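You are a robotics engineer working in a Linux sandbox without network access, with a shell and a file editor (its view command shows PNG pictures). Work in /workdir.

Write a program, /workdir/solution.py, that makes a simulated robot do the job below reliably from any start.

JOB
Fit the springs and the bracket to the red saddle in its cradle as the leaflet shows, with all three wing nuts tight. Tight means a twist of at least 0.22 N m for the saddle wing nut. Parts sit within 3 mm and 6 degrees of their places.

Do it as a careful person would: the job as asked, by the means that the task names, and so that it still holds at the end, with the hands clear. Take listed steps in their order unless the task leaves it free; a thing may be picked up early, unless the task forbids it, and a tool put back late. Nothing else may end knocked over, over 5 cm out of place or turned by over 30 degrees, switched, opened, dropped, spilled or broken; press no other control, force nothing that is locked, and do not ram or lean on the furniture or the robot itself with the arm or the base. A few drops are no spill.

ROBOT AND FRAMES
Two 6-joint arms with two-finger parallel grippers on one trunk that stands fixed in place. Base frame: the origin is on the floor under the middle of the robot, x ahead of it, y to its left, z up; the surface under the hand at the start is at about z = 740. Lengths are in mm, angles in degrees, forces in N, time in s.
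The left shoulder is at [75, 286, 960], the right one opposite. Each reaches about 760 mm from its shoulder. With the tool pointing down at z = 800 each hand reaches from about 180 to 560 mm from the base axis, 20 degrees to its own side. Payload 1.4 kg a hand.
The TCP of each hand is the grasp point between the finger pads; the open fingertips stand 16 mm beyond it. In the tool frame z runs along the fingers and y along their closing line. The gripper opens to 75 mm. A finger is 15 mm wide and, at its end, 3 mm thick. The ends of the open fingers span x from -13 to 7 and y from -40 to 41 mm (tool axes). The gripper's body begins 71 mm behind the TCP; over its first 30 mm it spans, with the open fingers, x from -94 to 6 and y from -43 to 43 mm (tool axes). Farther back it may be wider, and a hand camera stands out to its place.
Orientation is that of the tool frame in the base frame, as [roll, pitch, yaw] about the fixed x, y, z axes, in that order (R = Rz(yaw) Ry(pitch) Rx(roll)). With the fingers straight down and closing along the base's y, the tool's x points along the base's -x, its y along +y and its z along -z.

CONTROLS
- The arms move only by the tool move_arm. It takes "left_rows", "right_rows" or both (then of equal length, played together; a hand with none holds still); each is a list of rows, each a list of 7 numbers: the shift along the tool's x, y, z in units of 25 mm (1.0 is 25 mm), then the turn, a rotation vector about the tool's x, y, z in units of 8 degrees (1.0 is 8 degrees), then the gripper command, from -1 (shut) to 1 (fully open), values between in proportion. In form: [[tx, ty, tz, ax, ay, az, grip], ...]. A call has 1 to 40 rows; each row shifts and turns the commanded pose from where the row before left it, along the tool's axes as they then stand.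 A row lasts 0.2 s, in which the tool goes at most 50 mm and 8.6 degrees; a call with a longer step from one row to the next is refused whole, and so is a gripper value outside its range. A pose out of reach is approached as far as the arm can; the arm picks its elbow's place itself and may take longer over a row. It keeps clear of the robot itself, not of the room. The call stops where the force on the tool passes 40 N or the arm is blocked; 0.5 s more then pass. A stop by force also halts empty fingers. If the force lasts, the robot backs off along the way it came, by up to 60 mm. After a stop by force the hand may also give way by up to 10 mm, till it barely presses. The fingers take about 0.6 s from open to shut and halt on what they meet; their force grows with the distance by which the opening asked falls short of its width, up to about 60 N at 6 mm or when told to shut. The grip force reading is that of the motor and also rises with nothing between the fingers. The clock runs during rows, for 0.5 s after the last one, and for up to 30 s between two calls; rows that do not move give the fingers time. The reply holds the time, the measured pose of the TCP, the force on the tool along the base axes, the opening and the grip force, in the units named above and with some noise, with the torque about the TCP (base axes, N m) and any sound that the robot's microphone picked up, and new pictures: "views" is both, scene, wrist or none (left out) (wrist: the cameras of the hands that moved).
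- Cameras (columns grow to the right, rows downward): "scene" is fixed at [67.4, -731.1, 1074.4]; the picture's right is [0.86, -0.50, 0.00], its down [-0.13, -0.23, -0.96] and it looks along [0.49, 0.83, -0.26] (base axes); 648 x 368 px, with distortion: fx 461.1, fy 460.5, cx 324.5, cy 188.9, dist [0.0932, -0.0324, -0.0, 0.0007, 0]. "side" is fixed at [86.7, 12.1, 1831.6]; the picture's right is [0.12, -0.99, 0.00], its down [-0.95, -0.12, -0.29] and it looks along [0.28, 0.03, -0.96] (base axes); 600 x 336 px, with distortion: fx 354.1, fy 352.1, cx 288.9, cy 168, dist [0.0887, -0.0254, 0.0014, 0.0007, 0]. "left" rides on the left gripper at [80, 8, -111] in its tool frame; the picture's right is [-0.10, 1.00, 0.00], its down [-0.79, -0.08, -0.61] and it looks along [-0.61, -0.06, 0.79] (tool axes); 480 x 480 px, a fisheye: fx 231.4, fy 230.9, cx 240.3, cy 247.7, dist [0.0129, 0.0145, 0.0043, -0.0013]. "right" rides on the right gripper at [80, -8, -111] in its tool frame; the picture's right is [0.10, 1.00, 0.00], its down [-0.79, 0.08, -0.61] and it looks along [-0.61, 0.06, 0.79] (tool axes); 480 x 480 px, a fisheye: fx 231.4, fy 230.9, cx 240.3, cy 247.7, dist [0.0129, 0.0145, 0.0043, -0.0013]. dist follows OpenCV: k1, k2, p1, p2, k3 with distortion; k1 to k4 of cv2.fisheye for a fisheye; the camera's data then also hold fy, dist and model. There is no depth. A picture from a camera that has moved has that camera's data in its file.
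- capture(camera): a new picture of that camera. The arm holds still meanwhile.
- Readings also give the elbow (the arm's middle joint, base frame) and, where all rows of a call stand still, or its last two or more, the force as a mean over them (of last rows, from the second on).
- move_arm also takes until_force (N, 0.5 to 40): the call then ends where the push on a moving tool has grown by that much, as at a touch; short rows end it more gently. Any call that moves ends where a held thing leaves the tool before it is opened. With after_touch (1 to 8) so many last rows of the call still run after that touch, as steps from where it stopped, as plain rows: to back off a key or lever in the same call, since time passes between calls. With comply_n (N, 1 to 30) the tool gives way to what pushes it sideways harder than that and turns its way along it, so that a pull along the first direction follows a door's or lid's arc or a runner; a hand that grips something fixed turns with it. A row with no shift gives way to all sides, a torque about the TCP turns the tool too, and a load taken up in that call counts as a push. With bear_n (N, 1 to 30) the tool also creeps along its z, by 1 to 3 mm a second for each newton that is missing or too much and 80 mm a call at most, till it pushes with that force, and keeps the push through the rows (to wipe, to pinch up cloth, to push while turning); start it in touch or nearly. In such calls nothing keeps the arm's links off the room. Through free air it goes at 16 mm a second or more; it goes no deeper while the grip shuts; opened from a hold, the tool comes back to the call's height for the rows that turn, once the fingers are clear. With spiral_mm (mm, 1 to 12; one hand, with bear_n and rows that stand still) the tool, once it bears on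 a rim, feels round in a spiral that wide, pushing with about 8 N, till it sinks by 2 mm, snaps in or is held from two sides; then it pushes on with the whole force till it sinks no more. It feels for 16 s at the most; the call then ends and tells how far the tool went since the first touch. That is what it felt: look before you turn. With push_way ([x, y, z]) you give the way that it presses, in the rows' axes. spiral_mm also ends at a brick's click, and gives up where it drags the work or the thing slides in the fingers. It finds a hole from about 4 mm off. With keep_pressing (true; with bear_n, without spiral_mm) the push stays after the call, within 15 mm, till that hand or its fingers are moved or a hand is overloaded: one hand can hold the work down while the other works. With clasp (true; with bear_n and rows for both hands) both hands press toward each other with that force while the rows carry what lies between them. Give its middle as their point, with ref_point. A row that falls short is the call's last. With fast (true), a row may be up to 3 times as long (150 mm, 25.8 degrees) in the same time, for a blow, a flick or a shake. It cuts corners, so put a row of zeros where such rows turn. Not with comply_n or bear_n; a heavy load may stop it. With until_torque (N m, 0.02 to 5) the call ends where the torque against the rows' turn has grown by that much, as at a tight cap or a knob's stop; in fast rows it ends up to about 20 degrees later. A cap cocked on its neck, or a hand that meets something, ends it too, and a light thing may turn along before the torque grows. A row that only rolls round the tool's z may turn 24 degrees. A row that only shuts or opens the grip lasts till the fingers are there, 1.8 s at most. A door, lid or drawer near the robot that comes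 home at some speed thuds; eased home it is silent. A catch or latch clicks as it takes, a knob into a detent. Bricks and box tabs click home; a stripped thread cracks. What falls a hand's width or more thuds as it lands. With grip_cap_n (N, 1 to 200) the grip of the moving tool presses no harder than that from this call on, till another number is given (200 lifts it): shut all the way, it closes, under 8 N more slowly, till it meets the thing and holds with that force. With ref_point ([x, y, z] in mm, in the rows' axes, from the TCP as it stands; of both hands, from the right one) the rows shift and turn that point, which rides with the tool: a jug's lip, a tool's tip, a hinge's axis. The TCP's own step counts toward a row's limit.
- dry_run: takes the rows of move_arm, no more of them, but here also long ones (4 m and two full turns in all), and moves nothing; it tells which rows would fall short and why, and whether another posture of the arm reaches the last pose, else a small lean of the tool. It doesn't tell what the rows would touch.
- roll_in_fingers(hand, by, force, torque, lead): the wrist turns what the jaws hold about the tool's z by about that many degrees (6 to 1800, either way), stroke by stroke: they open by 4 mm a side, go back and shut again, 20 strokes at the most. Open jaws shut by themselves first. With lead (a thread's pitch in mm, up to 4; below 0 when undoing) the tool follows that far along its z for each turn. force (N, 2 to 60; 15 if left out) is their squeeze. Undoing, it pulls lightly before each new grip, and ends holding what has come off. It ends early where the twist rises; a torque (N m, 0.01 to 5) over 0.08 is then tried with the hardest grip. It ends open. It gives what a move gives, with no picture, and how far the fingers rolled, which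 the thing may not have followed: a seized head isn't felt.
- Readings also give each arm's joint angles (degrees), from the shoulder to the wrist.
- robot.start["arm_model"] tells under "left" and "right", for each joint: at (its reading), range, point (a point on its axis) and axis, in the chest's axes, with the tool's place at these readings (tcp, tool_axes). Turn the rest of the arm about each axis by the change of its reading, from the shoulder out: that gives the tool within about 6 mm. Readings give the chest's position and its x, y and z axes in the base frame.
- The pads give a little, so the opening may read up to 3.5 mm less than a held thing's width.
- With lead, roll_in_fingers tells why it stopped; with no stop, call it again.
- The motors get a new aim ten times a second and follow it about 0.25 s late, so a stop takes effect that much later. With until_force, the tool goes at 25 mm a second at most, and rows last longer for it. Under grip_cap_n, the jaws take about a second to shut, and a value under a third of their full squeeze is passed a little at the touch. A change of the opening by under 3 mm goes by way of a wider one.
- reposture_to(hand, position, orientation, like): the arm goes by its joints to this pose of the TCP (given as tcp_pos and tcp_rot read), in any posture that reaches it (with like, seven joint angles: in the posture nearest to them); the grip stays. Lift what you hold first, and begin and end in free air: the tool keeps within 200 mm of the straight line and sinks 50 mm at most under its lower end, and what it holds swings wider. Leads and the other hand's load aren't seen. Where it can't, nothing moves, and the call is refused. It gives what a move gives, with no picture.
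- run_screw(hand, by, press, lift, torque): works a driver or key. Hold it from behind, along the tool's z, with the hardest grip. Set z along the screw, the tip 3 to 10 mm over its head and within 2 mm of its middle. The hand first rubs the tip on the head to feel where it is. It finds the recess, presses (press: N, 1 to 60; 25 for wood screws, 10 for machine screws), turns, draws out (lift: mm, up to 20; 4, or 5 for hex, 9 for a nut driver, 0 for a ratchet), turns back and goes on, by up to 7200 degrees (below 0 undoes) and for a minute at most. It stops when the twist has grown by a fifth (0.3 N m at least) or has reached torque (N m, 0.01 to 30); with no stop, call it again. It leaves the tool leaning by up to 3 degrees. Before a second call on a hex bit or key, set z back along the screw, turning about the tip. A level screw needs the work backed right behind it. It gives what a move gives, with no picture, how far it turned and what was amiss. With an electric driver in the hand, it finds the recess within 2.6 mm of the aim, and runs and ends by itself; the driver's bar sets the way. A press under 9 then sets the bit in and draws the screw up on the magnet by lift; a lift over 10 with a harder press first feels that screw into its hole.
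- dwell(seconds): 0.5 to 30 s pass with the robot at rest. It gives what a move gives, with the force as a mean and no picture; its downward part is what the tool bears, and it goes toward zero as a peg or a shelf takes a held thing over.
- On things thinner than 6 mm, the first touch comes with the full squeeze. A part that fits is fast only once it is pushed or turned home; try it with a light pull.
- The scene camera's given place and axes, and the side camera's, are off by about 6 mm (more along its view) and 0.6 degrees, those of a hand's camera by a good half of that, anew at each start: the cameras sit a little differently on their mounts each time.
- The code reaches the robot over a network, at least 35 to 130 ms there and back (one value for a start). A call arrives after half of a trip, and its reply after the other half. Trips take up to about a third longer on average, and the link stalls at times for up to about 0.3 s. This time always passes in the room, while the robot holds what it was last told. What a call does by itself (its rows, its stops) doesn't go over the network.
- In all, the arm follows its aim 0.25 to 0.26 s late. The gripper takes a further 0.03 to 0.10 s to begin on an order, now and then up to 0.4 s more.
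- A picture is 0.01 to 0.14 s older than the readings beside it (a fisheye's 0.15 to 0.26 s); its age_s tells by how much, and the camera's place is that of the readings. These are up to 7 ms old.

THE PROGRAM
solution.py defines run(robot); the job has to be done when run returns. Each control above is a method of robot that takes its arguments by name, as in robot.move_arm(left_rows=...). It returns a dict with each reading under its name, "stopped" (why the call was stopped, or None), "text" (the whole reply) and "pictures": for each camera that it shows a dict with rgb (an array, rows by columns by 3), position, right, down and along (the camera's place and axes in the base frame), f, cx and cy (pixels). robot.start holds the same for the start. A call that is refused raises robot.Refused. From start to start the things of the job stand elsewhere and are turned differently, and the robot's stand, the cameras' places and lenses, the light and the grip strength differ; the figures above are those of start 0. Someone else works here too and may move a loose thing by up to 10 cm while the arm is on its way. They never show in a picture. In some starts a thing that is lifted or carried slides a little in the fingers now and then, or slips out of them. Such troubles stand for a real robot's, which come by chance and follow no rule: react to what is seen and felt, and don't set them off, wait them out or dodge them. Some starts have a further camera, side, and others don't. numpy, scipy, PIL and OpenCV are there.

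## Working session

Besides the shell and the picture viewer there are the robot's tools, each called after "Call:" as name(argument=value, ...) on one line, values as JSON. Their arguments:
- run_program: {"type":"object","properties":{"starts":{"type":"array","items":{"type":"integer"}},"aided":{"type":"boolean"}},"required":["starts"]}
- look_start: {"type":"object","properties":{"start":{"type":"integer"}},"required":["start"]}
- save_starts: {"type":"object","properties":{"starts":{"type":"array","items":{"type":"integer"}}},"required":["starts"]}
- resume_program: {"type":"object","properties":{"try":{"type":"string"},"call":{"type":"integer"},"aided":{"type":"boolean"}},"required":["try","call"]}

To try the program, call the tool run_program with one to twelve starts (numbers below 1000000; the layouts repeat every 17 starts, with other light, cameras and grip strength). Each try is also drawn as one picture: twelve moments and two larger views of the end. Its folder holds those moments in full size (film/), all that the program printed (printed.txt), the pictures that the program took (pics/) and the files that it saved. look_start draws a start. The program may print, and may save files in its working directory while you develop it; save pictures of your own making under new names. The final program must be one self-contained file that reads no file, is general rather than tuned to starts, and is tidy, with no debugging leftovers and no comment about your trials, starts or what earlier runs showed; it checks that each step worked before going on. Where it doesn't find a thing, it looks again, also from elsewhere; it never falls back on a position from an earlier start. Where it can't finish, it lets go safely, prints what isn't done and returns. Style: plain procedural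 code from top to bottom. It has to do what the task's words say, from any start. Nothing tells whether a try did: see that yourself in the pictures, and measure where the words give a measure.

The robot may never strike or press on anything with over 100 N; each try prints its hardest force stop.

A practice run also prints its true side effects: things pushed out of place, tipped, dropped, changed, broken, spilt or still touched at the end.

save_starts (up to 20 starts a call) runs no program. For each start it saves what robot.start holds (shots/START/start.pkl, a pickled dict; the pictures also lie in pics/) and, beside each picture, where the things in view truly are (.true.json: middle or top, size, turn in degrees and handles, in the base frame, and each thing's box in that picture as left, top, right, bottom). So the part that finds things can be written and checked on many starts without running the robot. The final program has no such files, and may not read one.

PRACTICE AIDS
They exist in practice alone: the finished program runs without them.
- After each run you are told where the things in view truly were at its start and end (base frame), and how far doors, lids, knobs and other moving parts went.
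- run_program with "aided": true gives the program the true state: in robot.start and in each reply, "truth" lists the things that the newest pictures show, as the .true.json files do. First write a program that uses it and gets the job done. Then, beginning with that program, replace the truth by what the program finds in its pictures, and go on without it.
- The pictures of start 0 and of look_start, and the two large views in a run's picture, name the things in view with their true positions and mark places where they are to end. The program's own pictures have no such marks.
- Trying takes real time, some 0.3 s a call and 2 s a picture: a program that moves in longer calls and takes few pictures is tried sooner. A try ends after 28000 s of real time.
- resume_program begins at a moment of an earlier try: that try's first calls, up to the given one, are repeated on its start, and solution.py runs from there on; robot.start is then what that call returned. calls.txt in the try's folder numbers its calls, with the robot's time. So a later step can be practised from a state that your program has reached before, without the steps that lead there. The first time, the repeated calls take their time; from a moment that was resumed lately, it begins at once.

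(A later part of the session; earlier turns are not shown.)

```bash
cd /workdir; cat dev/lib.py | cut -c1-220
```

```text
import pickle,glob,time,sys,json,os
for _f in sorted(glob.glob('/workdir/src/*.py')): exec(compile(open(_f).read(),_f,'exec'))
np.set_printoptions(suppress=True, precision=2, linewidth=200)
def rd(r,h): return np.array(r[h+'_tcp_pos'],float),Rotation.from_euler('xyz',r[h+'_tcp_rot'],degrees=True).as_matrix()
def old_pics(s,cal=True,run='004'):
    L=pickle.load(open(f'/workdir/runs/{run}_start{s}/log.pkl','rb'));P=[];T={}
    for h in HANDS: arms[h]['error']=pickle.load(open(f'/workdir/tmp/cal{s}.pkl','rb'))[h] if cal else USUAL_ERROR.copy()
    for e in L:
        h=e['hand'];q=inverse(h,rd(e['read'],h));P.append(make_picture(h,e['pic'],q,np.tanh((inverse(h,e['cmd'])-q)/.1),e['read'][h+'_gripper_width']))
        for t in e['truth']:
            if not any(k[0]==t['name'] and np.abs(np.array(k[1])-t['centre']).max()<4 for k in T): T[(t['name'],tuple(t['centre']))]=t
    return P,list(T.values())
def grid_img(ims,cols):
    ims=list(ims)
    while len(ims)%cols: ims.append(ims[0]*0)
    return np.vstack([np.hstack(ims[i:i+cols]) for i in range(0,len(ims),cols)])
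def zoom(p,X,size,n=600):
    e=p['camera'][0];d=unit(np.array(X,float)-e);r=unit(np.cross(d,UP));dn=np.cross(d,r)
    u=np.linspace(-size/2,size/2,n);g=X+u[None,:,None]*r+u[:,None,None]*dn
    return np.ascontiguousarray(sample(p['rgb'],project(p,g),cv2.INTER_LANCZOS4)[...,::-1])
def ortho(P,low,high,z,step=1.0,power=4):
    g=level_grid(low,high,z,step);acc=0;ws=1e-30
    for p in P:
        px=project(p,g);d=g-p['camera'][0];r=np.linalg.norm(d,axis=-1)
        w=sample(cv2.erode(p['open'],np.ones((9,9))),px,cv2.INTER_NEAREST)*((-d[...,2]/r)/(r/200))**power
        acc=acc+sample(p['rgb'],px,cv2.INTER_CUBIC)*w[...,None];ws=ws+w
    return np.ascontiguousarray(np.uint8(acc/ws[...,None])[...,::-1])
def layout(s):
    T=[]
    for f in sorted(glob.glob(f'/workdir/shots/{s%17}/pics/*.true.json')):
        for t in json.load(open(f))['things']:
            if not any(k['name']==t['name'] and np.abs(np.array(k['centre'])-t['centre']).max()<4 for k in T): T.append(t)
    return T
def load(d):
    L=[]
    with open(f'/workdir/runs/{d}/log.pkl','rb') as f:
        while True:
            try: L.append(pickle.load(f))
            except Exception: return L
def pics_of(L,lo=0,hi=10**9):
    P=[]
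    for e in L:
        if e['kind']=='pic' and lo<=e['n']<=hi:
            p=make_picture(e['hand'],e['shot'],e['q'],e['slack'] if 'slack' in e else np.tanh(e['lag']/.1),e['width']);p['truth']=e['truth'];p['n']=e['n'];P.append(p)
    return P
def use_cal(d):
    f=f'/workdir/tmp/good_{d}.pkl'
    if d[:3]>'013': c=[e for e in load(d) if e['kind']=='cal'][0]
    else:
        if not os.path.exists(f): good_pics(d)
        c=pickle.load(open(f,'rb'))
    bench.update(frame=c['frame'],saddle=c['saddle'],rest=c['saddle']);map_bench()
    for h in HANDS: arms[h]['error']=c['error'][h]
    return c
def run_log(d):
    use_cal(d);return load(d)
def good_pics(d):
    f=f'/workdir/tmp/good_{d}.pkl'
    if d[:3]=='004': P=old_pics(int(d[9:]),False)[0][::1]
    else:
        L=load(d);c=[e for e in L if e['kind']=='cal'];P=pics_of(L,0,c[0]['n'] if c else 59)
    if not os.path.exists(f) and d[:3]<='013':
        if d[:3]=='004': keep=set(np.random.default_rng(0).permutation(len(P))[:32]);Q=[p for i,p in enumerate(P) if i in keep]
        else: Q=P
        for h in HANDS: arms[h]['error']=USUAL_ERROR.copy()
        for p in Q: locate_picture(p)
        calibrate(Q,match_features(Q),(10,5,2,1));m=match_features(Q);place_bench(calibrate(Q,m,(5,2,1)));G=calibrate(Q,m,(3,1.5,.7,.4,.4),height_at);place_bench(G)
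        near=[p for p in G if np.linalg.norm(p["camera"][0]-bench["frame"][0]-STUD_TOP*UP)<330]
        bench["saddle"],_=fit_pose(studs_outline,bench["saddle"],near,[3,3,1e-3,1e-3,1e-3,1],[4,3,2,1.5])
        pickle.dump(dict(good=[i for i,p in enumerate(P) if any(p is g for g in G)],error={h:arms[h]['error'] for h in HANDS},frame=bench['frame'],saddle=bench['saddle']),open(f,'wb'))
    c=use_cal(d);P=[P[i] for i in c.get('good',range(len(P)))]
    for p in P: locate_picture(p)
    return P
R13=[r for r in sorted(os.listdir('/workdir/runs')) if r[:3]=='013']
R12=[r for r in sorted(os.listdir('/workdir/runs')) if r[:3]=='012']
ALL=['006_start17','006_start18','006_start24','006_start27','004_start22','004_start29']+[f'007_start{s}' for s in (35,36,37,38,40,42,43,45,47,48,49,50)]
def log(*a): pass
def scatter(sets,xl,yl,n=300,title=''):
    im=np.full((n,n,3),255,np.uint8);px=lambda x,y:(int((x-xl[0])/(xl[1]-xl[0])*n),int(n-(y-yl[0])/(yl[1]-yl[0])*n))
    st=lambda l:min((1e-1,.2,.5,1,2,5,10,20,50,100),key=lambda s:abs((l[1]-l[0])/s-6))
    for g in np.arange(np.ceil(xl[0]/st(xl))*st(xl),xl[1],st(xl)): cv2.line(im,px(g,yl[0]),px(g,yl[1]),(210,)*3);cv2.putText(im,'%g'%round(g,2),(px(g,0)[0],n-2),0,.3,(0,0,0))
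    for g in np.arange(np.ceil(yl[0]/st(yl))*st(yl),yl[1],st(yl)): cv2.line(im,px(xl[0],g),px(xl[1],g),(210,)*3);cv2.putText(im,'%g'%round(g,2),(0,px(0,g)[1]),0,.3,(0,0,0))
    for i,(x,y) in enumerate(sets):
        for a,b in zip(x,y): cv2.circle(im,px(np.clip(a,*xl),np.clip(b,*yl)),1,[(255,0,0),(0,150,0),(0,0,255),(200,0,200),(0,160,200),(0,0,0)][i%6],-1)
    cv2.putText(im,title,(30,12),0,.45,(0,0,0));im[0]=im[:,0]=0
    return im
DBG=[]
_refine,_identify=refine,identify
def refine(*a):
    r=_refine(*a);DBG.append((DBG_PLACE[0],r));return r
DBG_PLACE=[None]
def identify(place,*a):
    DBG_PLACE[0]=place;return _identify(place,*a)
def zoomed(p,X,size,n,marks,text=''):
    im=zoom(p,X,size,n);e=p['camera'][0];d=unit(X-e);r=unit(np.cross(d,UP));dn=np.cross(d,r)
    for (out,pose),col in zip(marks,[(0,255,0),(255,255,0),(255,0,255)]):
        for pts,*_ in out(local(pose,e)):
            w=apply(pose,pts)-e;w=w/(w@d)[:,None]*np.linalg.norm(X-e)
            for u in np.c_[w@r,w@dn]/size*(n-1)+n/2: cv2.circle(im,tuple(np.int32(u)),1,col,-1)
    cv2.putText(im,text,(2,12),0,.45,(255,255,0));return im
def smooth(p): p['smooth']=cv2.GaussianBlur(np.uint16(p["rgb"])*128,(0,0),.6);return p
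np.set_printoptions(legacy='1.25')
```

View /workdir/start0/pics/000_side.png

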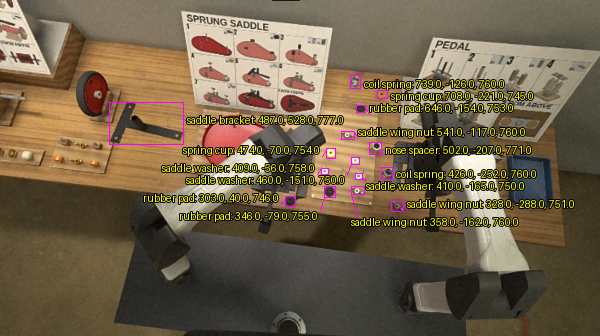

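```bash
cd /workdir && cat dev/toy.py | cut -c1-260; ls -t tmp/*.py | head -12; grep -l toy tmp/*.py | xargs ls -t | head
```

```text
# my own little contact model of one arm, a held part and the three studs (no vision), for designing contact moves
from lib import *
import mujoco,types
def fmt(v): return ' '.join('%.6g'%x for x in np.ravel(v))
def quat(R): return np.roll(Rotation.from_matrix(R).as_quat(),1)
def wedges(name,tubes,n=12,at=(0,0,0),square=0):
    ms=[];gs=[]
    for k,(h,b,a,z0,z1) in enumerate(tubes):
        for i in range(n):
            V=[]
            for t in (i*2*np.pi/n,(i+1)*2*np.pi/n):
                u=np.array([np.cos(t),np.sin(t),0]);s=1/np.abs(u).max() if square else 1
                for r,z in ((h/np.cos(np.pi/n),z0),(b*s,z0),(a*s,z1),(h/np.cos(np.pi/n),z1)): V.append((u*r+z*UP+at)/1000)
            ms.append(f'<mesh name="{name}{k}_{i}" vertex="{fmt(V)}"/>');gs.append(f'<geom type="mesh" mesh="{name}{k}_{i}" CLS/>')
    return ''.join(ms),''.join(gs)
def world(hand,kind,hold,q0,saddle,rng,fitted=(),mu=None,chamfer=None):
    mu=mu or rng.uniform(.3,.9);chamfer=rng.choice([0.01,.8]) if chamfer is None else chamfer
    if kind=='bracket':
        ms=gs=''
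        for i,h in enumerate(STUDS-POST):
            m,g=wedges(f'b{i}',[(rng.uniform(4.7,5),15,15,0,4)],16,(*h,0),1);ms+=m;gs+=g
        gs+='<geom type="box" size=".015 .0775 .002" pos="0 -.0225 .002" CLS/><geom type="box" size=".043 .015 .002" pos="0 .07 .002" CLS/>'
        inert='<inertial pos="0 0.005 .012" mass="%g" diaginertia="1e-3 4e-4 1.2e-3"/>'%rng.uniform(.33,.39)
    else: ms,gs=wedges('p',TUBES[kind]);inert='<inertial pos="0 0 .004" mass=".03" diaginertia="2e-5 2e-5 2e-5"/>'
    gs=gs.replace('CLS','contype="1" conaffinity="2"');fx=''
    ms+='<mesh name="stud" vertex="%s"/>'%fmt(np.vstack([4*circle(32)-64*UP,4*circle(32)-chamfer*UP,(4-chamfer)*circle(32)])/1000)
    for s in STUDS: fx+=f'<geom type="mesh" mesh="stud" pos="{fmt([s[0]/1000,s[1]/1000,.822])}" CLS/>'
    fx+='<geom type="box" size=".1 .17 .005" pos="0 0 .753" CLS/>'
    for i,(k,st) in enumerate(fitted):
        m,g=wedges(f'f{i}',TUBES[k],12,(*STUDS[st],SEATS[k]));ms+=m;fx+=g
    fx=fx.replace('CLS','contype="2" conaffinity="1"')
    fr=np.radians(np.array([.22,.6,.42,.33,.33,.33])*rng.uniform(.7,1.3,6))*[80,80,80,10,10,10]
    J=lambda i,ax:f'<joint name="j{i}" axis="{ax}" damping="{[5,5,5,1,1,1][i]}" armature="{[.03,.03,.03,.002,.002,.002][i]}" frictionloss="{fr[i]}" solreffriction=".004 1" solimpfriction=".99 .99 .001"/>'
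    I=lambda m,z:f'<inertial pos="0 0 {z}" mass="{m}" diaginertia="{fmt([m*z*z/3+1e-3]*3)}"/>'
    b=np.radians(ELBOW_BEND);play_=rng.uniform(.001,.003);sf=rng.uniform(2,4)
    S='solreffriction=".004 1" solimpfriction=".999 .999 .001" solreflimit=".005 1"'
    xml=f'''<mujoco><compiler angle="radian"/><option timestep=".002" integrator="implicitfast" cone="elliptic" impratio="10"/>
<default><geom friction="{mu}" solref=".004 1" solimp=".99 .999 .0005"/></default><asset>{ms}</asset><worldbody>
<body pos="{fmt(BASE[hand]/1000)}" gravcomp="1">{J(0,'0 0 1')}{I(.5,0)}<body pos=".02 0 0" gravcomp="1">{J(1,'0 1 0')}{I(1.3,.13)}
<body pos="0 0 .264" gravcomp="1">{J(2,'0 1 0')}{I(.9,.12)}<body pos="{fmt([-FOREARM*np.sin(b)/1000,0,FOREARM*np.cos(b)/1000])}" gravcomp="1">{J(3,'0 1 0')}{I(.45,.04)}
<body pos="0 0 .074" gravcomp="1">{J(4,'1 0 0')}{I(.35,0)}<body gravcomp="1">{J(5,'0 0 1')}{I(.7,.07)}
<body name="part" pos="{fmt((TOOL+hold[0])/1000)}" quat="{fmt(quat(hold[1]))}" gravcomp="{0 if kind=='bracket' else .6}">
<joint name="pivot" pos="{fmt(local(hold,np.zeros(3) if kind=='bracket' else 10*UP)/1000)}" axis="{fmt(hold[1][1])}" armature=".001" frictionloss="{.6 if kind=='bracket' else .15}" {S}/>{inert}{gs}</body>
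</body></body></body></body></body></body>
<body name="saddle" pos="{fmt(saddle[0]/1000)}" quat="{fmt(quat(saddle[1]))}"><inertial pos="0 0 .76" mass=".4" diaginertia="3e-3 3e-3 3e-3"/>
<joint type="slide" axis="1 0 0" range="{-play_} {play_}" frictionloss="{sf}" {S}/><joint type="slide" axis="0 1 0" range="{-play_} {play_}" frictionloss="{sf}" {S}/><joint axis="0 0 1" range="-.02 .02" frictionloss="{sf*.1}" {S}/>{fx}</body>
</worldbody><actuator>{''.join(f'<position joint="j{i}" kp="{[80,80,80,10,10,10][i]}"/>' for i in range(6))}</actuator></mujoco>'''
    m=mujoco.MjModel.from_xml_string(xml);d=mujoco.MjData(m);d.qpos[:6]=d.ctrl[:]=np.radians(q0)
    W=types.SimpleNamespace(m=m,d=d,cmd=forward(hand,q0),aim=q0.copy(),read=q0.copy(),slack=np.zeros(6),calls=0,mu=mu,chamfer=chamfer,Refused=ValueError,maxf=0)
    bias=rng.normal(0,1,6)*[.03,.15,.15,.1,.1,.05];flex=USUAL_ERROR[6:12];back=USUAL_ERROR[12:18]
    def reply():
        r=dict(stopped=None,text='');W.calls+=1
        for h in HANDS:
            q=W.read if h==hand else PARKED[h];p=forward(h,q);(tcp,_),_,ax=chain(h,q)
            w=-np.linalg.solve(np.c_[jacobian(h,q)/1000,ax],d.actuator_force)*(h==hand)
            r.update({h+'_tcp_pos':p[0],h+'_tcp_rot':Rotation.from_matrix(p[1]).as_euler('xyz',degrees=True),h+'_joint angles':[0]*7,h+'_gripper_width':2*BANDS[kind][0]-2,h+'_wrist_force':w[:3],h+'_wrist_torque':w[3:]})
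        return r
    def advance(goal,T):
        a=W.aim;n=int(T/.02)
        for k in range(n):
            W.aim=a+(goal-a)*min(1,(k+1)/10);off=flex*d.actuator_force+back*W.slack
            d.ctrl[:]=np.radians(W.aim-off);q=np.degrees(d.qpos[:6]);mujoco.mj_step(m,d,10)
            W.slack+=.3*(np.tanh((W.aim-W.read)/.1)-W.slack);W.read=np.degrees(d.qpos[:6])+off
    def move_arm(**k):
        for row in k[hand+'_rows']:
            W.cmd=compose(W.cmd,(np.array(row[:3])*25,rot(np.array(row[3:6])*8)));g=inverse(hand,W.cmd)+bias+rng.normal(0,.08,6);advance(g,.2)
        advance(g,.3);return reply()
    def reposture_to(hand,position,orientation,like):
        W.cmd=np.array(position),Rotation.from_euler('xyz',orientation,degrees=True).as_matrix();advance(inverse(hand,W.cmd)+bias,.6);return reply()
    W.move_arm,W.reposture_to,W.reply=move_arm,reposture_to,reply
    W.pose=lambda n:(d.body(n).xpos*1000,d.body(n).xmat.reshape(3,3).copy())
    return W
def setup(kind,rng,stud=None,lean=None,fitted=(),err=1.0,**k):
    if 'heights' not in bench: map_bench()
    for h in HANDS: arms[h].update(error=np.r_[np.zeros(12),USUAL_ERROR[12:]],slack=0,trim=0,aim=PARKED[h].copy(),held=None)
    while True:
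        c=np.array([rng.uniform(390,500),rng.uniform(40,230),0]);bench.update(frame=(c,np.eye(3)),saddle=(c,rot(rng.normal(0,1)*UP)))
        st=rng.integers(3) if stud is None else stud;hand='left' if kind=='bracket' or rng.random()<.6 else 'right'
        L=rng.uniform(0,35) if lean is None else lean
        p,a=fingers_at(UP*max(np.mean(BANDS[kind][1:])-9,0),rng.uniform(-40,40),np.array([L]));hold=invert((p[0],a[0]))
        parts.clear();map_obstacles(stud_top(st));sc,(_,axes)=fitting(hand,kind,hold,2*BANDS[kind][0]+14,st)
        if np.isfinite(sc): break
    arms[hand]['held']=dict(kind=kind,hold=hold,width=2*BANDS[kind][0],opening=2*BANDS[kind][0]+14,threading=threading(kind,hold));arms[hand]['opening']=0
    q0=posture(hand,on_stud(hand,st,axes,16,20,1));e=rng.normal(0,err,3)
    true=turned(shifted(bench['saddle'],e),rng.normal(0,.3*err)*UP,c)
    th=hold[0],rot(rng.normal(0,.3 if kind=='bracket' else 1,3))@hold[1]
    W=world(hand,kind,th,q0,true,rng,[(f,st) if isinstance(f,str) else f for f in fitted],**k);take_readings(W.reply());arms[hand]['aim']=q0
    W.info='%s st%d r%.0f lean%.0f mu%.1f ch%.0f e%s q3 %.0f'%(hand[0],st,reach_to(hand,stud_top(st)),L,W.mu,W.chamfer,e.round(1),q0[2]);W.lean=L;W.e=e;W.q3=q0[2]
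    W.rel=lambda:compose(invert(W.pose('saddle')),W.pose('part'))
    return W,hand,st,axes
tmp/t5.py
tmp/v3.py
tmp/e.py
tmp/t4.py
tmp/t3.py
tmp/t2.py
tmp/t.py
tmp/t1.py
tmp/v2.py
tmp/mkfit.py
tmp/v.py
tmp/recal.py
tmp
dev
src
runs
__pycache__
solution.py
shots
pics
start0
```

```bash
cd /workdir && cat dev/fitset.py tmp/t5.py tmp/t4.py | cut -c1-300; grep -h "TEXT" runs/013*/log.txt | cut -d' ' -f3- | cut -c1-200 | sed 's/[0-9]\+/N/g' | sort | uniq -c | sort -rn | head
```

```text
# the checks after release, from recorded runs
import sys,re;sys.path.insert(0,'/workdir/dev')
from lib import *
def events(run):
    L=run_log(run);states=[e for e in L if e['kind']=='state'];N=[e['n'] for e in L if e['kind']=='pic']
    for l in open(f'runs/{run}/log.txt'):
        m=re.match(r'\[(\d+) \d+\] (NOT )?FITTED (\w+) (\d)',l)
        if m:
            n=int(m[1]);ns=[k for k in N if k<=n][-2:];st=[e for e in states if e['n']<n][-1]
            yield dict(run=run,n=n,said=not m[2],kind=m[3],stud=int(m[4]),pics=pics_of(L,ns[0],ns[1]),stacks=list(st['bench']['stacks']),true=l[l.index('TRUE'):].strip() if 'TRUE' in l else '',parts=st['parts'])
import sys,re;sys.path.insert(0,'dev')
from lib import *
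for run in R13+R12:
    T=[l for l in open(f'runs/{run}/log.txt') if "robot's body" in l or 'STOPPED' in l and 'force' in l or 'itself' in l]
    if not T: continue
    M={e['n']:e for e in run_log(run) if e['kind']=='move'};last=0
    for l in T:
        n=int(l[1:].split()[0]);e=M.get(n+1) or M.get(n)
        if e is None or np.abs(e['q']-last).max()<6: continue
        last=e['q'];t,p,a=chain(e['hand'],e['q']);print(run[4:],n,e['hand'][0],'body' if 'body' in l else 'force',e['q'].round(),'tcp',t[0].round(),'w',p[4].round(),'j4',p[3].round(),'el',p[2].round(),*(['cam',local(bench['frame'],apply(tool_pose(e['hand'],e['q']),[80,0,-111])).round(),e['force'].ro
import sys;sys.path.insert(0,'dev')
exec(open('dev/lib.py').read())
C=[c for c in pickle.load(open('tmp/takeset.pkl','rb')) if len(c['held'])>1 and c['kind']=='spring']
F=[e for e in pickle.load(open('tmp/fitset.pkl','rb')) if e['kind']=='spring' and e['n']!=530 and 't9' not in e['true']]
for c in C: [smooth(p) for p in c['held'][:2]+[c['loose']]]
for e in F:
    bench.update(stacks=e['stacks'],rest=e['rest'],saddle=e['rest'])
    for p in e['pics']: s=see_saddle([smooth(p)],range(3),True,[1,1,.5,1e-3,1e-3,.3]);p['camera']=compose(compose(e['rest'],invert(s)),p['camera'])
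S=np.moveaxis(np.mgrid[-7:7.1:1,-7:7.1:1,0:7:2],0,3).reshape(-1,3);r=np.hypot(S[:,0],S[:,1]);S=S[(r<7.2)&(np.abs(S[:,2]-r)<2.5)];r=np.hypot(S[:,0],S[:,1])
for chans in (['grey'],['colour'],['grey','colour']):
 for SH,SZ in ((.7,3),(.7,7),(1.1,3),(1.1,5),(1.5,2)):
  out=lambda e:[(*part_outline('spring',e)[0][:3],ch) for ch in chans];mid=20*UP;D=[];M=[]
  for c in C:
    a,b=c['held'][:2];pose=(np.r_[apply(c['shut'],[0,0,12])[:2],(c['middle']-mid)[2]],np.eye(3));pose=(c['middle']-mid,np.eye(3))
    h=compose(invert(c['shut']),pose);h[0][1]-=apply(h,mid)[1]
    R=[spot(out,compose(p['tool'],h),mid,p,8,[1e-3]*3,True) for p in (a,b)];v=[local(p['tool'],x[0][0])-h[0] for p,x in zip((a,b),R)];D.append([np.array([.84,0,.54])@x for x in v]+[v[0][1],v[1][1],R[0][1],R[1][1]])
  for e in F: m=edge_match(out,e['seat'],e['pics'],S);M.append(('z766' in e['true'],m[r<1.6].max()-m[r>3].max()))
  D=np.array(D);print(chans,SH,SZ,'change rms %.2f mean %.2f side rms %.2f sup %.2f min %.2f'%(np.sqrt(((D[:,0]-D[:,1])**2).mean()),(D[:,0]-D[:,1]).mean(),np.sqrt((D[:,2:4]**2).mean()),D[:,4:].mean(),D[:,4:].min()),np.sort([m for ok,m in M if ok])[:3],np.sort([m for ok,m in M if not ok])[-3:],flush=
     30 TEXT left hand out of reach, approached as far as the arm can: row N (row N: the arm would meet the robot's body; short by N.N mm and N.N degrees)
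      4 TEXT right hand out of reach, approached as far as the arm can: row N (row N: the arm would meet the other arm; short by N.N mm and N.N degrees)
      4 TEXT left hand out of reach, approached as far as the arm can: row N (row N: the arm would meet the other arm; short by N.N mm and N.N degrees)
      1 TEXT right hand out of reach, approached as far as the arm can: row N (row N: joint N at its end (N is at the shoulder); short by N.N mm and N.N degrees)
```

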